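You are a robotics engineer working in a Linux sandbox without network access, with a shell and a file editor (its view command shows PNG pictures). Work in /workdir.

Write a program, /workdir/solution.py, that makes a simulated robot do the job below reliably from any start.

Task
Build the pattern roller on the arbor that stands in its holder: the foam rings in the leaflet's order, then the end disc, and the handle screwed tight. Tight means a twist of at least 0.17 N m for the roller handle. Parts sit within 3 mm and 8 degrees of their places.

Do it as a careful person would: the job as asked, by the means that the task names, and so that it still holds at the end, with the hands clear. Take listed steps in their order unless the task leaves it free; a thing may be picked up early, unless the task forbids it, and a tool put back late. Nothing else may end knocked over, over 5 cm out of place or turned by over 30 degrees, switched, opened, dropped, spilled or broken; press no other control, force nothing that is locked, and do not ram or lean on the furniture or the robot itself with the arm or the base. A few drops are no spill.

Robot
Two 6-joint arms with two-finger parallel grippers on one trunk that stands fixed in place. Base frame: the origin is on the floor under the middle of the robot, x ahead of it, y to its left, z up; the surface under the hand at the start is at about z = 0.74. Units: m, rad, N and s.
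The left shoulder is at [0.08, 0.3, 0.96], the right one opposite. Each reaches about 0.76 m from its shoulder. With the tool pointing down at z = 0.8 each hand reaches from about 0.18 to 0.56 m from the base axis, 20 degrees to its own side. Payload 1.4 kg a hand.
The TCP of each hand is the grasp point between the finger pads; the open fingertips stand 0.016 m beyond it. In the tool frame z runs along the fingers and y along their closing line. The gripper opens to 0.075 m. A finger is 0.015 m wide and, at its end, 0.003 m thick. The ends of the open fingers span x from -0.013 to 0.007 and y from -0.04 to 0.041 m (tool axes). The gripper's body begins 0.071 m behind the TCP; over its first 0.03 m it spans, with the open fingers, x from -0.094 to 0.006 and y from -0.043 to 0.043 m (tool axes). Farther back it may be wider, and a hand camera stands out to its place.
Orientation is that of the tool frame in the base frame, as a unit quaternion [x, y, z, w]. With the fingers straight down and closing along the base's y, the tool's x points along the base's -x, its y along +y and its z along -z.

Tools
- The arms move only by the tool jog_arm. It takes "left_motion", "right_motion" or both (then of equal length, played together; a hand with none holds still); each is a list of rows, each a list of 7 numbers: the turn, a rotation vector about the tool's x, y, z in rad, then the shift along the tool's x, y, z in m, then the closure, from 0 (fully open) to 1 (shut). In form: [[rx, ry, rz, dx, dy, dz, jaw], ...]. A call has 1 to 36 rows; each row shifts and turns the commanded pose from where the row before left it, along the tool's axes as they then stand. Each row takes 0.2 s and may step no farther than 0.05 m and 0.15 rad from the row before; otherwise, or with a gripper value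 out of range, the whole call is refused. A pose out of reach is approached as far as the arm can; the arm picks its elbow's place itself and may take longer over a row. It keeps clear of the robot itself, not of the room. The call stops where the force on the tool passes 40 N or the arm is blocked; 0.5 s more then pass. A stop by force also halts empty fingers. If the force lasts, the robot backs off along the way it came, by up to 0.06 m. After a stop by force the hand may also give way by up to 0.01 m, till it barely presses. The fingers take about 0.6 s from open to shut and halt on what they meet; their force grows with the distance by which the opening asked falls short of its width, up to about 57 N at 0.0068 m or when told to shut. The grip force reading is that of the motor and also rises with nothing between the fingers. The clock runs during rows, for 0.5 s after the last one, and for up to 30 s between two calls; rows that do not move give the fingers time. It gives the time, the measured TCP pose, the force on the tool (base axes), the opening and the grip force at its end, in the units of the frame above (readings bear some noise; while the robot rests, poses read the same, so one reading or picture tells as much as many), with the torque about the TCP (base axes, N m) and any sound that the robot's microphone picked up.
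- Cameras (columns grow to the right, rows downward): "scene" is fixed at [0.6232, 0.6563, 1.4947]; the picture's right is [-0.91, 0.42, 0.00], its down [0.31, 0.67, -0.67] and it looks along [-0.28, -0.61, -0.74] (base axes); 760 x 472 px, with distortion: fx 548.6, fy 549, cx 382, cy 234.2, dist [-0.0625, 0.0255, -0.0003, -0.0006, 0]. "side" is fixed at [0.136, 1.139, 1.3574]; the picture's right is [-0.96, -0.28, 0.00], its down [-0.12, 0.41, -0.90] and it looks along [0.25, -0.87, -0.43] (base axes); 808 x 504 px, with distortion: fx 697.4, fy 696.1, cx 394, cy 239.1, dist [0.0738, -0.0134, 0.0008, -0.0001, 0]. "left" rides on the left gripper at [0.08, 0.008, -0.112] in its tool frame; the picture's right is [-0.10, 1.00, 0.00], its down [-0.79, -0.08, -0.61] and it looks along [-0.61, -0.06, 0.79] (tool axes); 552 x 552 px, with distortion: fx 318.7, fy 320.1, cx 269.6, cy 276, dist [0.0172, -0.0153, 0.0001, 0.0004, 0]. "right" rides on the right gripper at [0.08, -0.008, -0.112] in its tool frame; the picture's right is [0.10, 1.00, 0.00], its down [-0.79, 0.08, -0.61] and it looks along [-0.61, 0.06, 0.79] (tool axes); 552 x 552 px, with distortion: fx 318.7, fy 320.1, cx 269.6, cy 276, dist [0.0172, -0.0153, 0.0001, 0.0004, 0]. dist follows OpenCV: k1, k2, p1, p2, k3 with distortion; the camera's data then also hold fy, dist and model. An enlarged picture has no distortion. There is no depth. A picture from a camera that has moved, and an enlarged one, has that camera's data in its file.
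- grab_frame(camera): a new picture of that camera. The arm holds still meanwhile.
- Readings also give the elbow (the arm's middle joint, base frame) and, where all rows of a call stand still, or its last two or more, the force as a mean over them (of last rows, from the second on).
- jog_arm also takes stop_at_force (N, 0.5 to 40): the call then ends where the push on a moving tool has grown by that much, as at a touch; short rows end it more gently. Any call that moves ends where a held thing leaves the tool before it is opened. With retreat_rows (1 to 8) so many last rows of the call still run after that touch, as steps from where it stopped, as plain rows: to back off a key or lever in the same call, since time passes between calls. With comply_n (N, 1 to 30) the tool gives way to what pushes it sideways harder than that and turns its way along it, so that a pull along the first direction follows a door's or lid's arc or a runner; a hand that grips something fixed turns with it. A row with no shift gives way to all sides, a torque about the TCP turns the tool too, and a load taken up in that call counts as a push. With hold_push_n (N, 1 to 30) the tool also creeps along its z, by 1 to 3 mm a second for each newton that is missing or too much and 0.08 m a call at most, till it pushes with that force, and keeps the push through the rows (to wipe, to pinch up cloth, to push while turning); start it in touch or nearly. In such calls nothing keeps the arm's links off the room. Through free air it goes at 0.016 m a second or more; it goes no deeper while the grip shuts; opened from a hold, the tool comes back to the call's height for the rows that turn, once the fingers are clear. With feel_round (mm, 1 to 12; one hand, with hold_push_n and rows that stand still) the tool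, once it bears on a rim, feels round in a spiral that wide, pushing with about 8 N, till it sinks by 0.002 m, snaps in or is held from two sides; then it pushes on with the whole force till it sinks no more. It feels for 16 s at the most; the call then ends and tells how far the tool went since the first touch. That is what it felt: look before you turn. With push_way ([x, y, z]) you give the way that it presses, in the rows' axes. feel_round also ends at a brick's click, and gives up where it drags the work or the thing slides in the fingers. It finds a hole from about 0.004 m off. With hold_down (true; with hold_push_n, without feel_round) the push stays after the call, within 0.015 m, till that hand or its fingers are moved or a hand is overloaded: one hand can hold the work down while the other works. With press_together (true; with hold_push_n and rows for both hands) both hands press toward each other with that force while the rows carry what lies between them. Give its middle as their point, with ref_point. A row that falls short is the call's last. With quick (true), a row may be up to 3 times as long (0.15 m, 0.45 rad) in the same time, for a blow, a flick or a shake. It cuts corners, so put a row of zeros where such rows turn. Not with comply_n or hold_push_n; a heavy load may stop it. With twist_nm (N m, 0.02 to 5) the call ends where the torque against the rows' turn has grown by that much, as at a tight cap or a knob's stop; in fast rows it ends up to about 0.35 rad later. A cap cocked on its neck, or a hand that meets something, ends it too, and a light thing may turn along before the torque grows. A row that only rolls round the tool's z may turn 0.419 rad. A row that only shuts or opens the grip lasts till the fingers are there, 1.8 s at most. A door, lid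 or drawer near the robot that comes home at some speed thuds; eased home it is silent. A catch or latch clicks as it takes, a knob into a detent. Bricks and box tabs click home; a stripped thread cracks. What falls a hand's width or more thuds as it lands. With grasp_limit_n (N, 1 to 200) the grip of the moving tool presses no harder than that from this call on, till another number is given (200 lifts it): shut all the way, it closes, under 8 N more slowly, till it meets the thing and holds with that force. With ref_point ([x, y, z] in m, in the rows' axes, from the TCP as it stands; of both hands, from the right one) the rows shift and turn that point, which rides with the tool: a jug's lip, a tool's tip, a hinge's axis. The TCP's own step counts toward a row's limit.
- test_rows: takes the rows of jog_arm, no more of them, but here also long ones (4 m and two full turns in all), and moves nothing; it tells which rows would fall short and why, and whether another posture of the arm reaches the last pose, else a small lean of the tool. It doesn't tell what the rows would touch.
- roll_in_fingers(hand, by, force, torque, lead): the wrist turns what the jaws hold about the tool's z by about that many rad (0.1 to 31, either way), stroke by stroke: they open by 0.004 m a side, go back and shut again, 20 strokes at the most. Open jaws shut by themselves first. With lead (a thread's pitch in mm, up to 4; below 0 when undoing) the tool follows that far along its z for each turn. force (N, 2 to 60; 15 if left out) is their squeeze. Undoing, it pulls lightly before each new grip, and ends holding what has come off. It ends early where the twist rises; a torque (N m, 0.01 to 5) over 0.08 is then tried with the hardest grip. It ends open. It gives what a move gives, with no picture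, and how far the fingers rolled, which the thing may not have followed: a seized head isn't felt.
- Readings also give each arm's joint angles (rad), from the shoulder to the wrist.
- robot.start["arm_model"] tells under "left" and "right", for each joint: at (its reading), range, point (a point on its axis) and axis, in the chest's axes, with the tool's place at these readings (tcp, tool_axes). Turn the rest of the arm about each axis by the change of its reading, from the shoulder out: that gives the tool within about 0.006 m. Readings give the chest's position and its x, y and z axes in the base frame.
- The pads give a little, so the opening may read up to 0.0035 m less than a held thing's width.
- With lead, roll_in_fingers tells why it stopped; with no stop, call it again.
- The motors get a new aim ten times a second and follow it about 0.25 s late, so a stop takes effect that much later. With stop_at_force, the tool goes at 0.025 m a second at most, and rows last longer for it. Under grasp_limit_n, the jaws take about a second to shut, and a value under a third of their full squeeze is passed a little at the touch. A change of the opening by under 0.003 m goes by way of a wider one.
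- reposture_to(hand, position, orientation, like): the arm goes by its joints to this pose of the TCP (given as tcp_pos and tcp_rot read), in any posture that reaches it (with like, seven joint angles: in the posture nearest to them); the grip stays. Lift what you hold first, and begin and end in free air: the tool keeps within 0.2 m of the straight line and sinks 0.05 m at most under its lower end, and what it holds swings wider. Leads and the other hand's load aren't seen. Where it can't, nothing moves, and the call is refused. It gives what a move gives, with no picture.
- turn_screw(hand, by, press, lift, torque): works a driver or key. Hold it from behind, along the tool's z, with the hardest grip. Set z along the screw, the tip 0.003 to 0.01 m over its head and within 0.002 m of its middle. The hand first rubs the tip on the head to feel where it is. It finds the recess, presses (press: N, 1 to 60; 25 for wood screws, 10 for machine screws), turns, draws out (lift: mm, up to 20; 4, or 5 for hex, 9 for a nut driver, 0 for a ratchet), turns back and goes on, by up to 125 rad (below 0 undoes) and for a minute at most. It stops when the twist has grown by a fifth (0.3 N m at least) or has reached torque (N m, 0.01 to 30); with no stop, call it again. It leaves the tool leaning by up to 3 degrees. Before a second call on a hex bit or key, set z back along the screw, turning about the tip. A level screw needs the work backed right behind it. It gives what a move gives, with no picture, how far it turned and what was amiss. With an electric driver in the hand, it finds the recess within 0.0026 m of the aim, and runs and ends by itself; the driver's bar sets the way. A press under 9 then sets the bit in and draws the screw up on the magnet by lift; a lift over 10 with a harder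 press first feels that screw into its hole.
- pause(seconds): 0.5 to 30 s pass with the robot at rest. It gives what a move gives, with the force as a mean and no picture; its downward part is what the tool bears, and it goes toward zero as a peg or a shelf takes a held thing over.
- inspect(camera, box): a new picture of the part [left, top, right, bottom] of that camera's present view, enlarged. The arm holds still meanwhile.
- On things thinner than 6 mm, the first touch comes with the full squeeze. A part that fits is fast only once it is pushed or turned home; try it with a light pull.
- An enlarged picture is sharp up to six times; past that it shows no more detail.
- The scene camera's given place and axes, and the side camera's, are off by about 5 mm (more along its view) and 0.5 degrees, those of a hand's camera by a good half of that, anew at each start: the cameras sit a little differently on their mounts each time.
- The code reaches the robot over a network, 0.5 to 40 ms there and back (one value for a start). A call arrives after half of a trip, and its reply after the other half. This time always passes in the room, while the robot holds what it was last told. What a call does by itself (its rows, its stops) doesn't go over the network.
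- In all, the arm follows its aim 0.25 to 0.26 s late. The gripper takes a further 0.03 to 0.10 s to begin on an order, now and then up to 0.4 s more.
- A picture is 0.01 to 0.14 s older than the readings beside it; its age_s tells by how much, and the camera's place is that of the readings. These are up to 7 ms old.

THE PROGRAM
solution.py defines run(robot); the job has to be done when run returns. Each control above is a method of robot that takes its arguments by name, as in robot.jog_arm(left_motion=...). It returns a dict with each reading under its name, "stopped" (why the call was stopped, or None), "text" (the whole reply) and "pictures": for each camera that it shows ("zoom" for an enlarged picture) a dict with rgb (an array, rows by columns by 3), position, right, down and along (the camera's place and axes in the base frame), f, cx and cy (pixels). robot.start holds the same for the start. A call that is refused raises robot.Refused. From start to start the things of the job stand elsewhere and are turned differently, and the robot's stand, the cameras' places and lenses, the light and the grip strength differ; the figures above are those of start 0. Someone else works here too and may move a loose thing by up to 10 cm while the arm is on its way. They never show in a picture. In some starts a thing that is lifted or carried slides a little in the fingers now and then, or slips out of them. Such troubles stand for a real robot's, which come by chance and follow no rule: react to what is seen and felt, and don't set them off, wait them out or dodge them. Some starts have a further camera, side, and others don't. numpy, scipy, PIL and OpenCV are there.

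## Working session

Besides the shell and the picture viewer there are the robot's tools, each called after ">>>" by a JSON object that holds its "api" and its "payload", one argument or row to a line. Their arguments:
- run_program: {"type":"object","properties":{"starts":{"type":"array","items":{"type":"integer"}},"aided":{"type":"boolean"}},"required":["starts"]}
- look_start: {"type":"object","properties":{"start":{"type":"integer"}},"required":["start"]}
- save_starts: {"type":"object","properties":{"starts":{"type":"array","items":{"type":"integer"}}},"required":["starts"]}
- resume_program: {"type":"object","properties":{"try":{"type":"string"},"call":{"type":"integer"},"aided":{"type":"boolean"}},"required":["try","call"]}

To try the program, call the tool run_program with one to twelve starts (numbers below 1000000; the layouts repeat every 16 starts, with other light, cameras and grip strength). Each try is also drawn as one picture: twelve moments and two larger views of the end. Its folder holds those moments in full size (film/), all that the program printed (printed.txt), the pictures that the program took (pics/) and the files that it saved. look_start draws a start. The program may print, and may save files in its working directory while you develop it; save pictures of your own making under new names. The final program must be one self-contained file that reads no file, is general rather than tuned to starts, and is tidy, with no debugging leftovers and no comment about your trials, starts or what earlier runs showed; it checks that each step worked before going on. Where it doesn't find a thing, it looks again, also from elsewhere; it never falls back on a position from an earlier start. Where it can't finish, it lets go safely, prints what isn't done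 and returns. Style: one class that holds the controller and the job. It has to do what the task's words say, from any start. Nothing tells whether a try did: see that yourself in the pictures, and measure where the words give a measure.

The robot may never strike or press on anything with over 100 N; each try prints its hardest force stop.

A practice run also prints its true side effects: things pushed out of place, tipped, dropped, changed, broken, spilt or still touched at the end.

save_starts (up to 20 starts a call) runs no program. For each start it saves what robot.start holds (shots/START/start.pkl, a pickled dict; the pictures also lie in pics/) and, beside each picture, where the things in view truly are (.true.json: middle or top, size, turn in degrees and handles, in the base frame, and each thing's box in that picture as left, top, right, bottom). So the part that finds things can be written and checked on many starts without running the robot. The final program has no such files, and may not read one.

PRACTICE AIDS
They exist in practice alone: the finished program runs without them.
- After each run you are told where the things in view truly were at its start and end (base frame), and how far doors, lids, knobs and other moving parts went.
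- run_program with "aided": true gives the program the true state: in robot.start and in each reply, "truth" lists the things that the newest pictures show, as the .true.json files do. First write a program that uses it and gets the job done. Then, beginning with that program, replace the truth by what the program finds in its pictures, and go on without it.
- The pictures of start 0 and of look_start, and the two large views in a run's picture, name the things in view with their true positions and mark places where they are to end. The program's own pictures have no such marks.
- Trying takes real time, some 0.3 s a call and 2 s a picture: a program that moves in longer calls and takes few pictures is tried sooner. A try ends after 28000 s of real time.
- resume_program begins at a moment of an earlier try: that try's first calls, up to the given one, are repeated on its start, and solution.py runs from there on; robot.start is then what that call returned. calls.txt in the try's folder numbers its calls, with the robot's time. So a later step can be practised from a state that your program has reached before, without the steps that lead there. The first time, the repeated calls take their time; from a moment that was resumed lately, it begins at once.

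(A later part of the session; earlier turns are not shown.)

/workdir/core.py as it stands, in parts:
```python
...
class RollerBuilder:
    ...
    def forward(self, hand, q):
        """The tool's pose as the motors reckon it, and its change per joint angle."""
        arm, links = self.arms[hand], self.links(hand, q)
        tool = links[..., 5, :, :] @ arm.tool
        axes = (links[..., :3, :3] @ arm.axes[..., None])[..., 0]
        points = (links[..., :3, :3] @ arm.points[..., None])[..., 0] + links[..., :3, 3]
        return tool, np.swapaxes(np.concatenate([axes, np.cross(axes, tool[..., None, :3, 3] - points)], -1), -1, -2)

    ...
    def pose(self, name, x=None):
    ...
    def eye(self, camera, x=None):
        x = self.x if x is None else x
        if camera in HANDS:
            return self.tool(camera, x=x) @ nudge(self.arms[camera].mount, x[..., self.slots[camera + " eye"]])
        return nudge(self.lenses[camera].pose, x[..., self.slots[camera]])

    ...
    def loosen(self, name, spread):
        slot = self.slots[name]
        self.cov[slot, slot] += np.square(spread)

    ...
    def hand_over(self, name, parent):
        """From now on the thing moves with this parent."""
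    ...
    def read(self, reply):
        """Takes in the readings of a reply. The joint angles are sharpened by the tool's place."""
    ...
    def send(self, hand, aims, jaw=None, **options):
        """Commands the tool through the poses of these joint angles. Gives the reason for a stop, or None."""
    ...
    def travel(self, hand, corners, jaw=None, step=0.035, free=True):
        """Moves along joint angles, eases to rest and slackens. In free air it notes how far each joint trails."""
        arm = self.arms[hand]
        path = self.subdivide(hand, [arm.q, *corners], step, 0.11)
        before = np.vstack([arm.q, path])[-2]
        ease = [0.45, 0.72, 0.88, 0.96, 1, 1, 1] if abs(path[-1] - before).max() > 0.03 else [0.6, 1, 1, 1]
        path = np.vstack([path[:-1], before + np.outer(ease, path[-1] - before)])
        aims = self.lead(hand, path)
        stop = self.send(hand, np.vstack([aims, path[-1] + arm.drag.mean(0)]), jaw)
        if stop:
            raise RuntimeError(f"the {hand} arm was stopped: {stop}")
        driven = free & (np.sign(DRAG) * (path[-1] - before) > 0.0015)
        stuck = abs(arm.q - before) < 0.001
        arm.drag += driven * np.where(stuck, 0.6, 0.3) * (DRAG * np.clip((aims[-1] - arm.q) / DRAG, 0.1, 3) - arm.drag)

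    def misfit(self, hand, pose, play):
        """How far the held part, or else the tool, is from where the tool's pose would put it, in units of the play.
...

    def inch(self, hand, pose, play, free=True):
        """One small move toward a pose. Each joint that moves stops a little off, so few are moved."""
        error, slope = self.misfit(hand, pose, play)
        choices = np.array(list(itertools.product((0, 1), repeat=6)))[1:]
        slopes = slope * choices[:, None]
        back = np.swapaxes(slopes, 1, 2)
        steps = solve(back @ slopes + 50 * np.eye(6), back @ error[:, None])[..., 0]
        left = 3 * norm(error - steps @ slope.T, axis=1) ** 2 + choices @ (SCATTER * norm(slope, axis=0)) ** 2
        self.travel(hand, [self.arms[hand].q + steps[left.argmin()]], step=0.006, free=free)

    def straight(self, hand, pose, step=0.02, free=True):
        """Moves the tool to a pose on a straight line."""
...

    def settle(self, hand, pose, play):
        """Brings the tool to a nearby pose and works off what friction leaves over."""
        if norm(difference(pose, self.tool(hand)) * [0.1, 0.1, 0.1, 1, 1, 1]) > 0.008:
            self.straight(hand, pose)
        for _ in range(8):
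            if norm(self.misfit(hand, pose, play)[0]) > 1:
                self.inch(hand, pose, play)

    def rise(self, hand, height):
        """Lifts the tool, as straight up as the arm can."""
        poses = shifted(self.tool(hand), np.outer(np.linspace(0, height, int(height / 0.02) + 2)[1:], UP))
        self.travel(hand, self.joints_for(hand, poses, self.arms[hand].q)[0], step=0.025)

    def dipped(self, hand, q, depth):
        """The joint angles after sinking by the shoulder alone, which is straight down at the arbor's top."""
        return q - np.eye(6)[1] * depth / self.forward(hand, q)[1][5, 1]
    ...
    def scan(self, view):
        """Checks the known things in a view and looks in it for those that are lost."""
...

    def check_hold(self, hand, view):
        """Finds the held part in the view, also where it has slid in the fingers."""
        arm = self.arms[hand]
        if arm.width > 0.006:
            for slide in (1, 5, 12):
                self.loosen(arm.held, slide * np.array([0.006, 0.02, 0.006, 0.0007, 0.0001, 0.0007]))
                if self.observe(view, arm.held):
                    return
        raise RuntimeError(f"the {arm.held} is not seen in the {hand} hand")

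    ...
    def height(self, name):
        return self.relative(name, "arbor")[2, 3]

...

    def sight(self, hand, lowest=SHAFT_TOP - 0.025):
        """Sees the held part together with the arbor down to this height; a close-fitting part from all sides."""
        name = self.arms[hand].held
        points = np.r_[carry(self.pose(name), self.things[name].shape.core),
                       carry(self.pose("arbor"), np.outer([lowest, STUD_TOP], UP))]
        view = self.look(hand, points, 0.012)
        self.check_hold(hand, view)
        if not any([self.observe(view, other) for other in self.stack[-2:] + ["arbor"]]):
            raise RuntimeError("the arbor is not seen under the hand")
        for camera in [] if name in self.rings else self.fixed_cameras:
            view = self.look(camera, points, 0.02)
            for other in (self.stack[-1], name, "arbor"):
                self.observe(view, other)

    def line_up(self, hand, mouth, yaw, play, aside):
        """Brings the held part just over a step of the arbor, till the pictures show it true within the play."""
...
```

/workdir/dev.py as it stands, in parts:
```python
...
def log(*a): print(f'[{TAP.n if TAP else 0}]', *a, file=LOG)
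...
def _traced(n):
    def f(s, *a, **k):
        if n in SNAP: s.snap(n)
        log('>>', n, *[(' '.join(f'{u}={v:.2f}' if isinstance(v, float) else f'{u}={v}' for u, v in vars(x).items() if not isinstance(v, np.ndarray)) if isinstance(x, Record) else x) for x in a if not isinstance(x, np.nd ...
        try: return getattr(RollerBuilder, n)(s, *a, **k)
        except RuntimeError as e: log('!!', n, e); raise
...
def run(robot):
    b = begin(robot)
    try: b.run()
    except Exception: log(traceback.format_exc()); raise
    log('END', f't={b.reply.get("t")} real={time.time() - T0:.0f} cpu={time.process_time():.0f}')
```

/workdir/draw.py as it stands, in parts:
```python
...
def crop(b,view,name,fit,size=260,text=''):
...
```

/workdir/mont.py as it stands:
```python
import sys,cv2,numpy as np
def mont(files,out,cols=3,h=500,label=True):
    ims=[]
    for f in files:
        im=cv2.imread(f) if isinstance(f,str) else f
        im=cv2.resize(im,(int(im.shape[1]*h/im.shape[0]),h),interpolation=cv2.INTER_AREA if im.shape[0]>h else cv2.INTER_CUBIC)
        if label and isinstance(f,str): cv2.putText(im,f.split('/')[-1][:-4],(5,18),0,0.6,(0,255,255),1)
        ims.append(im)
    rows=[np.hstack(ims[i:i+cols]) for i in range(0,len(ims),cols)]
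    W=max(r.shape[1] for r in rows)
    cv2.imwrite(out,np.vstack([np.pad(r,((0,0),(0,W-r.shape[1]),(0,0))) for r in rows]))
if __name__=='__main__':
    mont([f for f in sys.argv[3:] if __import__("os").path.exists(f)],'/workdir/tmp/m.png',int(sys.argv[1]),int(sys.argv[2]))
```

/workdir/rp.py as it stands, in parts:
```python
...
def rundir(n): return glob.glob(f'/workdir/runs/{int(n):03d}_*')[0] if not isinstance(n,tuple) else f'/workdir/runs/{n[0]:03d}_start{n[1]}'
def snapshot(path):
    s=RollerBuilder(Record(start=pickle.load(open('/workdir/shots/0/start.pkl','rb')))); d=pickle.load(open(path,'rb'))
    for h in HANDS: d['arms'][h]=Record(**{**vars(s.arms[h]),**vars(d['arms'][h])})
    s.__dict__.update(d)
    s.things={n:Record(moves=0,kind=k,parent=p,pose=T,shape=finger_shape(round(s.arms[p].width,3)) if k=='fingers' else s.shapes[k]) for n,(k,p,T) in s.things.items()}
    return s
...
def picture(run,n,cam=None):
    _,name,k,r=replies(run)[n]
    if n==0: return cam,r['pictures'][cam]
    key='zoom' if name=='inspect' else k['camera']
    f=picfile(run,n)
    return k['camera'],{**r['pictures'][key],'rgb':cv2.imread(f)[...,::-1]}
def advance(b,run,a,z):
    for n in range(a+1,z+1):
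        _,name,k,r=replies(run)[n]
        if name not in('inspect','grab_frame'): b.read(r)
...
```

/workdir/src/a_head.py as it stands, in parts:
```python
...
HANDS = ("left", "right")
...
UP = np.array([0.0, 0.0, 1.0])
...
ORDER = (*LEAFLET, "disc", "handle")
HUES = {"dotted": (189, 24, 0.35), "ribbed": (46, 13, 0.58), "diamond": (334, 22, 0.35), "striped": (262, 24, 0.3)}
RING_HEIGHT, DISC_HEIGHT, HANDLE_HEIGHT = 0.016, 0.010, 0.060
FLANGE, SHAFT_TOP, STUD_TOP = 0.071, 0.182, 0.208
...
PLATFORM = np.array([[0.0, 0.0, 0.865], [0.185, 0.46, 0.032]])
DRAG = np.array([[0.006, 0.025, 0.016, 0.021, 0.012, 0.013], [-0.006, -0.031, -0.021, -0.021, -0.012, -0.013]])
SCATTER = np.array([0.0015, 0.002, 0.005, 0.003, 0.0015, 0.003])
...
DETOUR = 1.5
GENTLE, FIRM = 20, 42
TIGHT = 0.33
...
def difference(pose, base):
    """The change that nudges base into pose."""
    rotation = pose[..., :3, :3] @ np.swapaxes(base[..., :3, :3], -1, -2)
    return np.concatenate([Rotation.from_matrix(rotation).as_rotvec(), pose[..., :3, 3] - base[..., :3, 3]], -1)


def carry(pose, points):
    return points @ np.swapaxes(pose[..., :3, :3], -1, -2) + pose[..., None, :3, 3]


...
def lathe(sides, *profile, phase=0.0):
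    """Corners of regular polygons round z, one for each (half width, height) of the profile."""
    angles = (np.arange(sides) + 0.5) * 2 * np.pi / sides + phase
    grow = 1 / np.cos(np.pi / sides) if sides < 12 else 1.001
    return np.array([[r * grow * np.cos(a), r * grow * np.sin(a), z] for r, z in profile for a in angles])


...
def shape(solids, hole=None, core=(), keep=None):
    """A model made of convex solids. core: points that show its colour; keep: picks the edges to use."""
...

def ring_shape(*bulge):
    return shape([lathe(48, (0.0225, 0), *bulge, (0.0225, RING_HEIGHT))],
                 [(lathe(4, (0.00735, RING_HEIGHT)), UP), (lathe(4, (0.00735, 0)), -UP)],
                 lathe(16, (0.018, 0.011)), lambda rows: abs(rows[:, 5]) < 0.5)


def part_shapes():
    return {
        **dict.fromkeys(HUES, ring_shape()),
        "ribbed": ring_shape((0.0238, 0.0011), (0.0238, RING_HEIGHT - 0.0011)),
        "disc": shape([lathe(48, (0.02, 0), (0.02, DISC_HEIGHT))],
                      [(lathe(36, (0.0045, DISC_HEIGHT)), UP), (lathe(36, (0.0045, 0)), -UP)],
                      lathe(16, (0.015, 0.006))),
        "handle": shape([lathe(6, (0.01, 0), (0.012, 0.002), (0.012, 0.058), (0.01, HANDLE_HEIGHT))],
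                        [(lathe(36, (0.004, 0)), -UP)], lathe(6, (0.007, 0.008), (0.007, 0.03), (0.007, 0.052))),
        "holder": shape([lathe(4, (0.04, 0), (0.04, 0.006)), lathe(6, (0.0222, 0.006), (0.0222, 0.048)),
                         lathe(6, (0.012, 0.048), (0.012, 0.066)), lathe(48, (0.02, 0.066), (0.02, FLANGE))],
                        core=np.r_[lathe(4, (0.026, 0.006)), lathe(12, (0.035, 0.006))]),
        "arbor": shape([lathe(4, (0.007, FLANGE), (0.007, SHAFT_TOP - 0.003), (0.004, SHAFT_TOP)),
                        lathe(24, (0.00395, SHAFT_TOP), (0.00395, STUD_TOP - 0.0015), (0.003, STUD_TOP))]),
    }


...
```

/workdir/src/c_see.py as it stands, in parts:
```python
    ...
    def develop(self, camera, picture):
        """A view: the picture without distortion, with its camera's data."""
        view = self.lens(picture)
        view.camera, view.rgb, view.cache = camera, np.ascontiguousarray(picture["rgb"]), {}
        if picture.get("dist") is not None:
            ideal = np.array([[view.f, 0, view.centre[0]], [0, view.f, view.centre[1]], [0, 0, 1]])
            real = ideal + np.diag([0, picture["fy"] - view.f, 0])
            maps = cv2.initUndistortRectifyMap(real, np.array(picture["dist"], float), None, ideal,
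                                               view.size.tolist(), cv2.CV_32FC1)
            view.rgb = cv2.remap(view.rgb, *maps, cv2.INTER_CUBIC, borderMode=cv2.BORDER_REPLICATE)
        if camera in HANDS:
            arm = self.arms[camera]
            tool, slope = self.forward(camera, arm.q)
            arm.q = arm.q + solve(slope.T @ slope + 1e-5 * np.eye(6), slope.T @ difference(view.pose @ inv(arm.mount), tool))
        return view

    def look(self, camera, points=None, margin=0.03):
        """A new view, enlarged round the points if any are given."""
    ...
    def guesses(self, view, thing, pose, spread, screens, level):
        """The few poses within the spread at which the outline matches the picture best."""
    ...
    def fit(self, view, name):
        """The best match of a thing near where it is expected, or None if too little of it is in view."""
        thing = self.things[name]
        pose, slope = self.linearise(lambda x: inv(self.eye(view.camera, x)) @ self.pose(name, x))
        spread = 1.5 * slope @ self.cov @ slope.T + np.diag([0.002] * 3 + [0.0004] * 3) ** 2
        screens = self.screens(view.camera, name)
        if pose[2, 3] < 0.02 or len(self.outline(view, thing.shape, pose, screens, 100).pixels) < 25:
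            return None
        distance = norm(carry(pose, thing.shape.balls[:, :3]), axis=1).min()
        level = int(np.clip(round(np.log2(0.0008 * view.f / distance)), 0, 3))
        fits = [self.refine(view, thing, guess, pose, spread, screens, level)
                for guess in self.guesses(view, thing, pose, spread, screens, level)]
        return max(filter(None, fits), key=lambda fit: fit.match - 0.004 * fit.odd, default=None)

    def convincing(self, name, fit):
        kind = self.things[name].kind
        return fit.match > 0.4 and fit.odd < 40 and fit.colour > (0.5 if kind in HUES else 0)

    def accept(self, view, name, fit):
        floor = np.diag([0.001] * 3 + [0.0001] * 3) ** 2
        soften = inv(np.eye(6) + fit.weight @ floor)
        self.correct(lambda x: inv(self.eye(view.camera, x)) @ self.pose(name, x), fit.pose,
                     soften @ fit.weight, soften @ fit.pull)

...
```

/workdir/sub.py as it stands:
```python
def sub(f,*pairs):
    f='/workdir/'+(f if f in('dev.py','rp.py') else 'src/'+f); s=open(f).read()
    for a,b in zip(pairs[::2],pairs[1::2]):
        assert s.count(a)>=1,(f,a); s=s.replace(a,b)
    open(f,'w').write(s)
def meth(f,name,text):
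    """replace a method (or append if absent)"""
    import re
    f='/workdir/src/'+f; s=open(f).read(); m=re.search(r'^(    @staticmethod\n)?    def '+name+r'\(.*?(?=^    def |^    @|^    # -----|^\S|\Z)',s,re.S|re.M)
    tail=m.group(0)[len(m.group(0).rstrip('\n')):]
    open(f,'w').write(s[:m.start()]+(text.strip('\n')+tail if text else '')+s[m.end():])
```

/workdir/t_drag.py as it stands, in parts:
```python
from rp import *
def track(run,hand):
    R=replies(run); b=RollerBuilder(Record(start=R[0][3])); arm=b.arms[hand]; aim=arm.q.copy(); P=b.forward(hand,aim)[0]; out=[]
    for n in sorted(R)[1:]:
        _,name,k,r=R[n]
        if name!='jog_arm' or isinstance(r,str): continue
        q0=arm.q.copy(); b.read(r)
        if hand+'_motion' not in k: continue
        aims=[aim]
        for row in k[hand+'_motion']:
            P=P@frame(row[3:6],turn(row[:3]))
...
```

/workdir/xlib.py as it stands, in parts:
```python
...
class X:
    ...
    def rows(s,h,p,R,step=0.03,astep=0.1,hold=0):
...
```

```bash
cd /workdir && awk -F'[][]' '$2>=731' runs/012_start13/log.txt | cut -c1-170 | grep -v -E 'moved|obs left (dot|rib|dia|disc|han|hol)' | head -90
```

```text
[731]    obs right diamond ring 2: True m0.87 c1.00 o1.3 s0.24
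[731] >> fetch striped t=1069.9 real=1117 cpu=80
[731] >> pick cost=3.48 name=striped ring 1 hand=left heading=-0.94 tilt=0.87 direct=True t=1069.9 real=1118 cpu=80
[731] >> park right t=1069.9 real=1118 cpu=80
[732]    travel right 2 err [ -7.3 -26.7   5.2   8.9 -10.8  -5.0] [-2.2  3.6  4.7] mv 
[733]    travel left 1 err [  2.1 -17.5  15.6 -12.6   6.2   1.6] [ 1.3 -0.9  6.5] mv 
[734]    obs left left fingers: True m0.85 c1.00 o0.4 s1.00
[734]    obs left striped ring 1: True m0.75 c1.00 o2.4 s1.00
[735]    travel left 4 err [ 0.5 -9.3 -1.0 -3.0 -0.2  3.0] [ 2.1 -1.2  6.7] mv 
[736]    obs left striped ring 1: True m0.61 c0.61 o20.5 s1.00
[737]    travel left 2 err [ 2.8 -4.4 16.2 -7.9  2.6  3.9] [-2.2 -0.9 -2.4] mv 
[738]    travel left 1 err [ 2.0  0.6 -1.5  5.7  0.7  1.0] [-1.3 -0.9 -0.6] mv [ -6.2   0.0   0.0 -12.4 -16.8   0.0]
[740]    travel left 4 err [ 1.5 17.4 -9.7  0.1  0.0  0.1] [-0.8 -0.8 -7.3] mv 
[741]    obs left striped ring 1: False m0.91 c0.36 o1.1 s1.00
[741]    obs left striped ring 1: False m0.53 c0.20 o2.8 s1.00
[741]    obs left striped ring 1: True m0.60 c0.75 o4.1 s1.00
[741] >> mount left t=1097.0 real=1140 cpu=82
[741] >> bring left t=1097.0 real=1140 cpu=82
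[742]    travel left 3 err [3.0 3.4 5.7 7.2 3.2 3.6] [-2.6  0.2 -5.3] mv 
[743]    obs left striped ring 1: True m0.83 c1.00 o0.5 s1.00
[743]    obs left arbor: True m0.70 c1.00 o5.1 s0.64
[743] seen  rel [ 0.7 -0.5 -0.4] [  0.2   1.9 225.2] F [1.6, -0.3, -1.1] [0.04, 0.07, 0.01] w 0.0462 16.1
[744]    travel left 1 err [  0.5   6.6 -12.0  12.3   2.5   0.2] [ 0.6 -0.3 -0.6] mv 
[744] >> line_up left 0.182 0.0 (0.025, 0.0013, 0.0025) t=1108.7 real=1154 cpu=83
[745]    travel left 2 err [ -1.4 -18.7 -14.9  -6.1   4.9   0.4] [ 4.5 -1.3 17.4] mv 
[746]    travel left 1 err [ -0.1 -22.1  -1.3 -25.8   8.7  -0.0] [ 4.2 -1.3 17.3] mv [ 0.0 22.6  0.0 26.2 -8.7  0.0]
[747]    travel left 1 err [ -0.1 -21.5  -1.8 -26.2   9.7  -0.0] [ 4.4 -1.3 17.2] mv [ 0.0 22.4  0.0 27.7 -9.0  0.0]
[748]    travel left 1 err [  1.6 -20.0  -1.5 -30.3  10.1   0.0] [ 4.4 -2.4 17.0] mv [ 0.0 22.0  0.0 28.7 -9.8  0.0]
[749]    travel left 1 err [ -1.7 -17.1  -5.4 -29.9   3.9  -2.1] [ 5.7 -2.1 16.9] mv [ 0.0 20.9  0.0 31.6 -4.9  2.3]
[750]    travel left 1 err [  1.9 -14.7  -6.7 -35.0   9.6  -3.0] [ 5.9 -3.6 17.1] mv [ 0.0 18.0  0.0 38.2 -8.5  2.9]
[751]    travel left 1 err [  1.1  -7.2 -23.4 -22.1   7.3  -0.1] [ 7.5 -4.8 17.7] mv [ 0.0  8.8 31.3  0.0 -4.8  0.0]
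[752]    travel left 1 err [ -1.6 -13.1  -3.3 -49.3   3.2  -2.8] [ 7.6 -3.7 17.2] mv 
[753]    travel left 1 err [  0.7  -8.5 -11.8 -42.4   7.5  -3.2] [ 8.0 -4.7 17.1] mv 
[754]    obs left striped ring 1: True m0.52 c0.88 o15.6 s1.00
[754]    obs left arbor: True m0.64 c1.00 o23.2 s0.43
[754] seen  rel [-1.5  1.2  0.1] [ -4.2  -3.6 207.4] F [-3.1, 3.3, 2.8] [-0.11, -0.21, 0.01] w 0.0462 15.9
[755]    travel left 2 err [  1.8 -18.4  -4.4 -38.6   7.7  -7.1] [ 5.7 -3.5 19.0] mv [ -2.8  17.6  41.9 -36.8  -2.6  -4.0]
[756]    travel left 1 err [  1.8 -17.4  -4.8 -41.6   4.3  -4.9] [ 5.9 -4.5 19.2] mv [ 0.0 20.5  0.0 42.3 -2.1  6.8]
[757]    travel left 1 err [ -0.1 -17.6  -1.8 -48.3   3.8  -3.9] [ 6.6 -3.8 19.2] mv [ 0.0 19.0  0.0 47.8  0.0  4.0]
[758]    travel left 1 err [ -0.9 -13.3  -9.5 -43.9   2.5  -4.7] [ 7.7 -4.3 19.2] mv 
[759]    travel left 1 err [ -0.3 -10.2 -11.7 -48.1   4.8  -6.5] [ 8.6 -4.8 19.2] mv 
[760]    travel left 1 err [  0.1  -5.0 -16.4 -53.9   7.6  -3.1] [10.1 -5.8 19.5] mv [ 0.0  5.4 30.7 21.1 -6.5  3.1]
[761]    travel left 1 err [  1.3  -4.6  -7.5 -73.8   6.4  -6.0] [10.4 -6.9 19.2] mv 
[762]    travel left 1 err [ -0.3  -3.1  -8.4 -75.8   2.6  -3.4] [11.1 -7.2 18.9] mv 
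[763]    travel left 1 err [ -1.1  -2.6 -19.0 -56.7   3.7  -0.1] [11.0 -6.5 19.7] mv [ 0.0  0.0 25.8 49.7 -3.9  0.0]
[764]    obs left striped ring 1: True m0.53 c0.76 o8.7 s1.00
[764]    obs left arbor: True m0.62 c1.00 o3.9 s0.43
[764] seen  rel [-4.1  2.6  0.3] [ -7.4 -10.2 209.0] F [0.7, -1.0, 3.3] [0.0, -0.13, 0.01] w 0.0462 16.3
[765]    travel left 2 err [ -2.0  -6.3 -10.9 -62.8   4.8   0.6] [10.6 -5.3 19.6] mv 
[766]    travel left 1 err [ -0.9  -4.1  -3.7 -46.8   4.7  -0.2] [ 7.1 -3.5 12.3] mv 
[767]    travel left 1 err [ -4.1  30.2   0.6 -52.2   2.8   0.1] [ 7.2 -1.7 -7.5] mv 
[768]    travel left 1 err [ -7.9  23.7   0.1 -39.5  -5.5   4.8] [ 6.4 -0.4 -6.2] mv 
[769]    travel left 1 err [ -8.1  19.9   1.3 -35.9  -3.8   4.2] [ 6.0  0.4 -5.2] mv [  8.0 -23.9   0.0  39.3   5.9  -4.2]
[770]    travel left 1 err [ -7.5  17.5  -2.0 -29.4  -0.1   1.0] [ 6.0  0.9 -3.5] mv [  6.9 -20.6   0.0  34.5   0.0  -5.0]
[771]    travel left 1 err [ -8.4  14.7   0.4 -29.8  -1.8  -0.1] [ 5.8  1.4 -3.0] mv [  7.4 -17.0   0.0  32.1   0.0   0.0]
[772]    travel left 1 err [ -9.1  12.5  -0.3 -26.9  -3.1   0.1] [ 5.7  1.7 -2.1] mv [  9.5 -14.5   0.0  28.6   5.3   0.0]
[773]    travel left 1 err [ -7.9  10.0   1.6 -28.0  -0.2   1.9] [ 5.3  1.6 -1.2] mv [  8.1 -12.8   0.0  27.7   0.0   0.0]
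[774]    obs left striped ring 1: True m0.50 c0.89 o4.7 s1.00
[774]    obs left arbor: None m0.60 c1.00 o77.1 s0.40
[774] !! line_up the arbor is not seen under the hand
[774] !! mount the arbor is not seen under the hand
[774] >> free_hands t=1164.0 real=1224 cpu=84
[775]    travel left 3 err [ -7.5  50.5  18.9  -2.5 -21.6   0.5] [ -2.1   2.5 -35.6] mv 
[775] >> set_down left t=1166.9 real=1227 cpu=84
[775] !! set_down there is no room to set the striped ring 1 down
[775] !! free_hands there is no room to set the striped ring 1 down
[775] >> free_hands t=1166.9 real=1228 cpu=84
[776] TEXT stopped in row 8 (left hand): the held thing left the tool; the commanded pose is now the measured one ['stopped in row 8 (left hand): the held thing left the 
[776] !! free_hands the left arm was stopped: stopped in row 8 (left hand): the held thing left the tool; the commanded pose is now the measured one
[776] >> free_hands t=1169.3 real=1230 cpu=84
[776] >> set_down left t=1169.3 real=1230 cpu=84
[776] !! set_down there is no room to set the striped ring 1 down
[776] !! free_hands there is no room to set the striped ring 1 down
[776] >> free_hands t=1169.3 real=1231 cpu=85
[776] >> set_down left t=1169.3 real=1231 cpu=85
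[776] !! set_down there is no room to set the striped ring 1 down
[776] !! free_hands there is no room to set the striped ring 1 down
[776] >> free_hands t=1169.3 real=1231 cpu=85
[776] >> set_down left t=1169.3 real=1231 cpu=85
[776] !! set_down there is no room to set the striped ring 1 down
[776] !! free_hands there is no room to set the striped ring 1 down
[776] END t=1169.3 real=1232 cpu=85
```

```bash
cd /workdir/runs/012_start13/dbg && python3 /workdir/mont.py 4 390 0736* 0741* 0743* 0754* 0764* && ls 0736* 0741* 0743* 0754* 0764*
```

```text
0736_le_stripedring1.jpg
0741_le_stripedring1.jpg
0743_le_arbor.jpg
0743_le_diamondring2.jpg
0743_le_stripedring1.jpg
0754_le_arbor.jpg
0754_le_stripedring1.jpg
0764_le_arbor.jpg
0764_le_stripedring1.jpg
```

View /workdir/tmp/m.png

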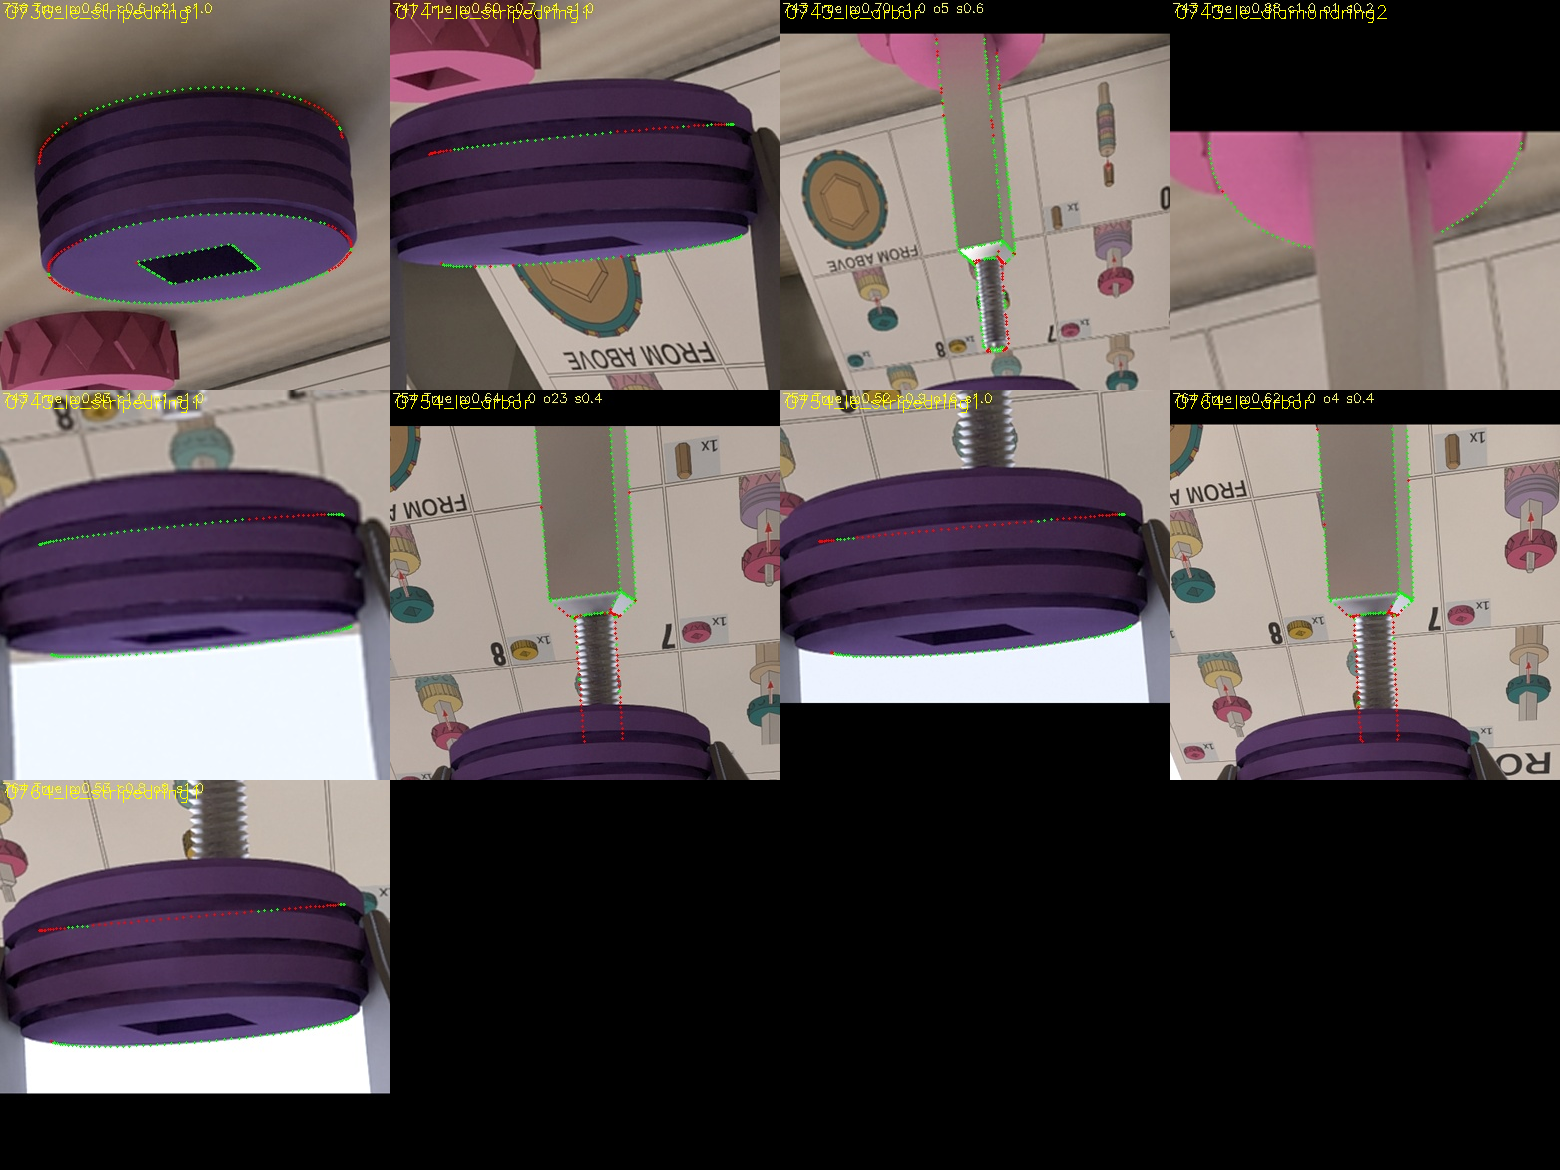

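```bash
cd /workdir && python3 - <<'E'
from rp import *
from mont import mont
ims=[]
run=(12,13)
for n in (736,741,20,28):
    ims.append(picture(run,n)[1]['rgb'][...,::-1])
import re
L=open(rundir(run)+'/log.txt').read()
for n in map(int,re.findall(r'\[(\d+)\] >> mount',L)[5:7]): ims.append(picture(run,n)[1]['rgb'][...,::-1])
print([i.shape for i in ims])
mont([np.clip((i/255.)**.6*280,0,255).astype(np.uint8) for i in ims],'tmp/m.png',3,620)
E
```

```text
[(552, 552, 3), (552, 552, 3), (552, 552, 3), (552, 552, 3), (552, 552, 3), (552, 552, 3)]
```

View /workdir/tmp/m.png

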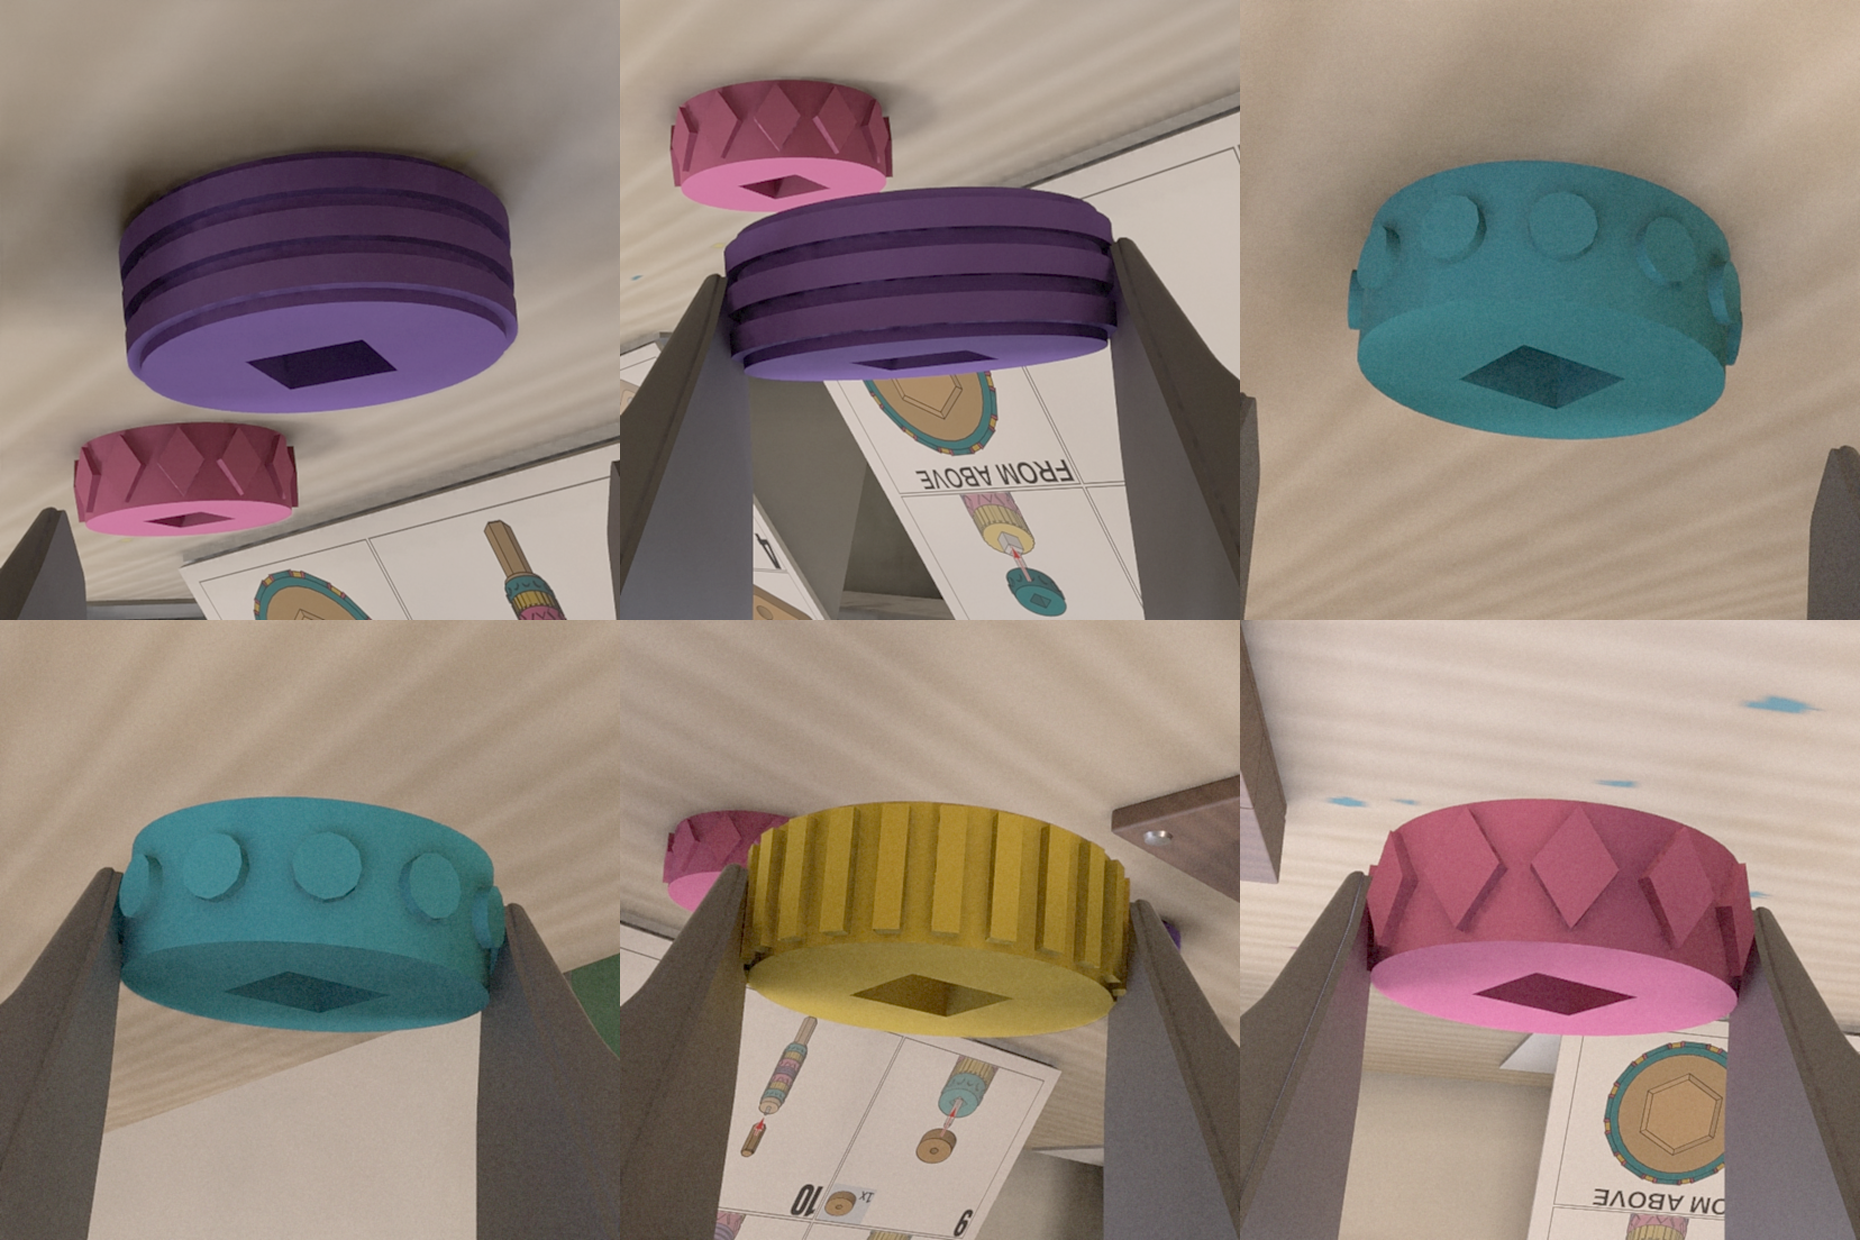

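```bash
cd /workdir && python3 - <<'E'
from t_drag import *
for run,h in (((12,1),'left'),((12,13),'right'),(9,'left'),(9,'right')):
    C=[c for c in track(run,h) if len(c.aims)<37 and len(c.aims)>5]
    print(run,h)
    for j in range(6):
        o=''
        for s in (1,-1):
            D=np.array([[-c.J[5,1],c.J[5,j],(c.aims[-2]-c.q)[j]] for c in C if s*(c.aims[-2]-c.aims[-1])[j]>0.003 and s*(c.q-c.q0)[j]>.004])
            if len(D)<6: continue
            A=np.c_[np.ones(len(D)),D[:,0]-.43]; p=np.linalg.lstsq(A,D[:,2],rcond=None)[0]
            o+=f' | n={len(D)} mean {D[:,2].mean()*1e3:.1f} sd {D[:,2].std()*1e3:.1f} fit {p*1e3} res {(D[:,2]-A@p).std()*1e3:.1f}'
        print(j,o)
E
```

```text
(12, 1) left
0  | n=33 mean 11.1 sd 2.9 fit [11.3  5.7] res 2.9 | n=42 mean -6.5 sd 2.3 fit [-7.0 -9.3] res 2.2
1  | n=69 mean 29.1 sd 7.4 fit [31.7 64.7] res 6.2 | n=40 mean -27.9 sd 8.5 fit [-31.2 -55.1] res 7.5
2  | n=59 mean 14.7 sd 7.5 fit [14.8  2.4] res 7.5 | n=52 mean -29.7 sd 9.7 fit [-30.8 -28.0] res 9.6
3  | n=42 mean 27.2 sd 7.3 fit [28.1 21.5] res 7.2 | n=65 mean -25.0 sd 6.1 fit [-24.8   2.2] res 6.1
4  | n=42 mean 26.8 sd 3.5 fit [27.8 23.0] res 3.3 | n=57 mean -16.8 sd 5.9 fit [-15.8  23.1] res 5.7
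5  | n=28 mean 21.2 sd 4.0 fit [21.3  2.0] res 4.0 | n=54 mean -16.0 sd 12.2 fit [-17.4 -29.1] res 12.0
(12, 13) right
0  | n=12 mean 4.8 sd 3.6 fit [  7.4 -29.2] res 2.9 | n=21 mean -13.0 sd 3.7 fit [-12.6 -11.2] res 3.5
1  | n=156 mean 31.4 sd 7.0 fit [27.3 43.7] res 6.3 | n=105 mean -34.8 sd 6.1 fit [-30.9 -48.6] res 4.5
2  | n=49 mean 6.4 sd 5.5 fit [ 6.4 10.3] res 5.4 | n=42 mean -29.0 sd 7.5 fit [-28.7  -4.0] res 7.4
3  | n=104 mean 26.9 sd 5.7 fit [ 29.5 -24.5] res 5.5 | n=137 mean -18.9 sd 5.1 fit [-18.8  -2.0] res 5.1
4  | n=68 mean 12.0 sd 3.5 fit [ 13.1 -13.4] res 3.4 | n=58 mean -18.2 sd 2.9 fit [-16.6 -14.8] res 2.8
5  | n=30 mean 15.2 sd 2.5 fit [15.4 -6.2] res 2.5 | n=31 mean -17.8 sd 2.5 fit [-16.9 -12.1] res 2.2
9 left
0  | n=12 mean 4.0 sd 3.4 fit [ 4.0 -9.2] res 3.4 | n=14 mean -7.3 sd 2.4 fit [-7.2  1.2] res 2.4
1  | n=42 mean 27.0 sd 5.4 fit [27.9 48.9] res 4.4 | n=24 mean -32.3 sd 7.0 fit [-36.3 -84.6] res 2.9
2  | n=38 mean 13.0 sd 8.4 fit [12.9 -2.0] res 8.4 | n=21 mean -28.4 sd 8.4 fit [-29.3 -47.2] res 8.0
3  | n=18 mean 22.9 sd 5.0 fit [23.9 33.3] res 4.5 | n=62 mean -19.7 sd 8.0 fit [-19.5   7.8] res 7.9
4  | n=22 mean 13.7 sd 1.9 fit [13.6 -1.9] res 1.9 | n=12 mean -17.7 sd 2.6 fit [-17.8  -3.6] res 2.6
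5  | n=19 mean 13.9 sd 2.9 fit [13.7 -5.8] res 2.8 | n=16 mean -14.2 sd 3.5 fit [-13.6  14.9] res 3.4
9 right
0 
1  | n=9 mean 28.4 sd 6.8 fit [23.6 63.9] res 5.4 | n=9 mean -35.6 sd 11.4 fit [-33.0 -92.3] res 3.7
2  | n=8 mean 16.0 sd 5.6 fit [15.8 10.6] res 5.4
3  | n=7 mean -23.5 sd 4.4 fit [-21.1 -26.7] res 4.3
4  | n=6 mean 15.8 sd 2.2 fit [ 15.9 -10.8] res 1.7
5 
```

```bash
cd /workdir && cat > /tmp/e1.py <<'E'
import sys; sys.path.insert(0,'/workdir')
from sub import *
sub('a_head.py','''def ring_shape(*bulge):
    return shape([lathe(48, (0.0225, 0), *bulge, (0.0225, RING_HEIGHT))],''','''def ring_shape(bulge=(), bands=()):
    return shape([lathe(48, (0.0225, 0), *bulge, (0.0225, RING_HEIGHT))]
                 + [lathe(48, (0.024, z - 0.0015), (0.024, z + 0.0015)) for z in bands],''',
'''        **dict.fromkeys(HUES, ring_shape()),
        "ribbed": ring_shape((0.0238, 0.0011), (0.0238, RING_HEIGHT - 0.0011)),
''','''        **dict.fromkeys(("dotted", "diamond"), ring_shape()),
        "ribbed": ring_shape(bulge=[(0.0238, 0.0011), (0.0238, RING_HEIGHT - 0.0011)]),
        "striped": ring_shape(bands=(0.003, 0.008, 0.013)),
''','"diamond": (334, 22, 0.35), "striped": (262, 24, 0.3)','"diamond": (335, 23, 0.35), "striped": (269, 33, 0.27)',
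'[[0.006, 0.025, 0.016, 0.021, 0.012, 0.013], [-0.006, -0.031, -0.021, -0.021, -0.012, -0.013]]','[[0.007, 0.029, 0.015, 0.023, 0.015, 0.015], [-0.007, -0.033, -0.024, -0.022, -0.015, -0.015]]')
sub('c_see.py','''        if camera in HANDS:
            arm = self.arms[camera]
            tool, slope = self.forward(camera, arm.q)
            arm.q = arm.q + solve(slope.T @ slope + 1e-5 * np.eye(6), slope.T @ difference(view.pose @ inv(arm.mount), tool))
''','',
'for guess in self.guesses(view, thing, pose, spread, screens, level)]','for guess in [pose] + self.guesses(view, thing, pose, spread, screens, level)]')
meth('c_see.py','convincing','''
    def convincing(self, name, fit):
        colour = fit.colour if name in self.rings else 1
        return fit.match > 0.4 + 0.5 * max(0.7 - colour, 0) and fit.odd < 40 and colour > 0.1
''')
meth('c_see.py','observe','''
    def observe(self, view, name, slips=()):
        """Updates the filter from a view. True: seen; False: not where it should be; None: out of sight.

        slips: spreads by which the thing may have moved unnoticed; one counts if it explains the view clearly better.
        """
        fit, cov = self.fit(view, name), self.cov
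        for slip in slips:
            if not fit or fit.match < 0.85 or fit.odd > 20:
                self.cov = self.cov.copy()
                self.loosen(name, slip)
                other = self.fit(view, name)
                if other and other.match > max(0.5, fit.match + 0.08 - 0.004 * fit.odd if fit else 0):
                    fit, cov = other, self.cov
        self.cov = cov
        if fit and self.convincing(name, fit):
            self.accept(view, name, fit)
            return True
        return False if fit and fit.share > 0.6 else None
''')
meth('d_move.py','lead','''
    def burden(self, hand, q):
        """The factor on each joint's friction: the shoulder's grows with the reach."""
        return np.where(np.arange(6) == 1, 0.25 + 1.75 * abs(self.forward(hand, q)[1][5, 1]), 1)

    def lead(self, hand, path):
        """Aims for a path: each joint is led by as much as its friction holds it back. The last aim slackens."""
        arm = self.arms[hand]
        way, last, aims = np.zeros(6), arm.q, []
        for q in path:
            moving, drag = abs(q - last) > 0.001, arm.drag * self.burden(hand, q)
            way, last = np.where(moving, np.sign(q - last), way), np.where(moving, q, last)
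            aims.append(last + drag.mean(0) + way * (drag[0] - drag[1]) / 2)
        return np.clip(aims + [last + drag.mean(0)], *arm.limits.T)
''')
sub('d_move.py','stop = self.send(hand, np.vstack([aims, path[-1] + arm.drag.mean(0)]), jaw)','stop = self.send(hand, aims, jaw)',
'''        arm.drag += driven * np.where(stuck, 0.6, 0.3) * (DRAG * np.clip((aims[-1] - arm.q) / DRAG, 0.1, 3) - arm.drag)
''','''        trail = DRAG * np.clip((aims[-2] - arm.q) / self.burden(hand, arm.q) / DRAG, 0.1, 2.5)
        arm.drag += driven * np.where(stuck, 0.6, 0.3) * np.clip(trail - arm.drag, -0.008, 0.008)
''')
meth('d_move.py','settle','''
    def settle(self, hand, pose, play):
        """Brings the tool to a nearby pose and works off what friction leaves over."""
        def distance():
            return norm(difference(pose, self.tool(hand)) * [0.1, 0.1, 0.1, 1, 1, 1])

        if distance() > 0.008:
            self.straight(hand, pose)
        for count in range(8):
            if norm(self.misfit(hand, pose, play)[0]) < 1:
                break
            if count > 1 and distance() > 0.011:
                raise RuntimeError(f"something is in the {hand} hand's way")
            self.inch(hand, pose, play)
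''')
sub('d_move.py','def inch(self, hand, pose, play, free=True):','def inch(self, hand, pose, play):','step=0.006, free=free)','step=0.006)')
meth('f_job.py','check_hold','''
    def check_hold(self, hand, view):
        """Finds the held part in the view, also where it has slid in the fingers."""
        arm = self.arms[hand]
        self.loosen(arm.held, CREEP)
        if arm.width < 0.006 or not self.observe(view, arm.held, (5 * CREEP, 12 * CREEP)):
            raise RuntimeError(f"the {arm.held} is not seen in the {hand} hand")
''')
sub('a_head.py','GENTLE, FIRM','CREEP = np.array([0.006, 0.02, 0.006, 0.0007, 0.0001, 0.0007])\nGENTLE, FIRM')
meth('g_mount.py','sight','''
    def sight(self, hand, lowest=SHAFT_TOP - 0.025):
        """Sees the held part together with the arbor down to this height; above the stud, from all sides."""
        name = self.arms[hand].held
        points = np.r_[carry(self.pose(name), self.things[name].shape.core),
                       carry(self.pose("arbor"), np.outer([lowest, STUD_TOP], UP))]
        view = self.look(hand, points, 0.012)
        self.check_hold(hand, view)
        seen = [self.observe(view, other) for other in self.stack[-2:] + ["arbor"]]
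        for camera in self.fixed_cameras if self.height(name) > STUD_TOP - 0.005 or not any(seen) else []:
            view = self.look(camera, points, 0.02)
            seen += [all([self.observe(view, other) for other in (*self.stack[-1:], name, "arbor")][-2:])]
        if not any(seen):
            raise RuntimeError("the arbor is not seen under the hand")
''')
sub('dev.py',"cpu={time.process_time():.0f}')\n","cpu={time.process_time():.0f}')\n")
sub('dev.py',"    log('END', f't={b.reply.get(\"t\")}","    import resource; log('END', resource.getrusage(0).ru_maxrss // 1024, 'MB', f't={b.reply.get(\"t\")}")
E
python3 /tmp/e1.py && python3 build.py dev && python3 - <<'E'
from rp import *
from mont import mont
import core
run=(12,13); n='striped ring 1'
b=snapshot(rundir(run)+'/snap/0731_pick.pkl'); ims=[]
advance(b,run,731,734); v=view(b,run,734); b.scan(v)
advance(b,run,734,736); v1=view(b,run,736); f=b.fit(v1,n); ims.append(draw.crop(b,v1,n,f,600)); b.observe(v1,n)
import copy; b1=copy.deepcopy(b)
advance(b,run,736,739); b.loosen(n,[.02,.02,.06,.002,.002,.001]); b.hand_over(n,'left'); b.arms['left'].held=n
advance(b,run,739,741); v=view(b,run,741); f=b.fit(v,n); ims.append(draw.crop(b,v,n,f,600)); b.observe(v,n)
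for r in (.0236,.0238,.024):
  for p in (.0046,.0048,.005):
    o=[]
    for w in (.0013,.0014,.0015,.0016,.0017):
        sh=shape([lathe(48,(.0225,0),(.0225,.016))]+[lathe(48,(r,z-w),(r,z+w)) for z in (.008-p,.008,.008+p)],[(lathe(4, (0.00735, RING_HEIGHT)), UP)],lathe(16, (0.018, 0.011)), lambda rows: abs(rows[:, 5]) < 0.5)
        b.things[n].shape=b1.things[n].shape=sh; o.append('%.2f/%.2f'%(b.fit(v,n).match,b1.fit(v1,n).match))
    print(r,p,o)
mont(ims,'tmp/m.png',2,600)
E
```

```text
0.0236 0.0046 ['0.51/0.43', '0.52/0.44', '0.51/0.46', '0.51/0.46', '0.48/0.47']
0.0236 0.0048 ['0.52/0.42', '0.54/0.56', '0.59/0.66', '0.53/0.61', '0.54/0.48']
0.0236 0.005 ['0.51/0.46', '0.55/0.57', '0.68/0.66', '0.69/0.63', '0.65/0.51']
0.0238 0.0046 ['0.49/0.46', '0.51/0.49', '0.54/0.50', '0.56/0.52', '0.51/0.54']
0.0238 0.0048 ['0.55/0.50', '0.58/0.59', '0.60/0.65', '0.60/0.63', '0.58/0.57']
0.0238 0.005 ['0.50/0.54', '0.56/0.60', '0.77/0.76', '0.76/0.72', '0.66/0.61']
0.024 0.0046 ['0.47/0.48', '0.48/0.51', '0.58/0.57', '0.57/0.56', '0.50/0.53']
0.024 0.0048 ['0.55/0.56', '0.62/0.60', '0.62/0.65', '0.62/0.66', '0.61/0.65']
0.024 0.005 ['0.44/0.50', '0.58/0.64', '0.81/0.85', '0.82/0.81', '0.62/0.60']
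```

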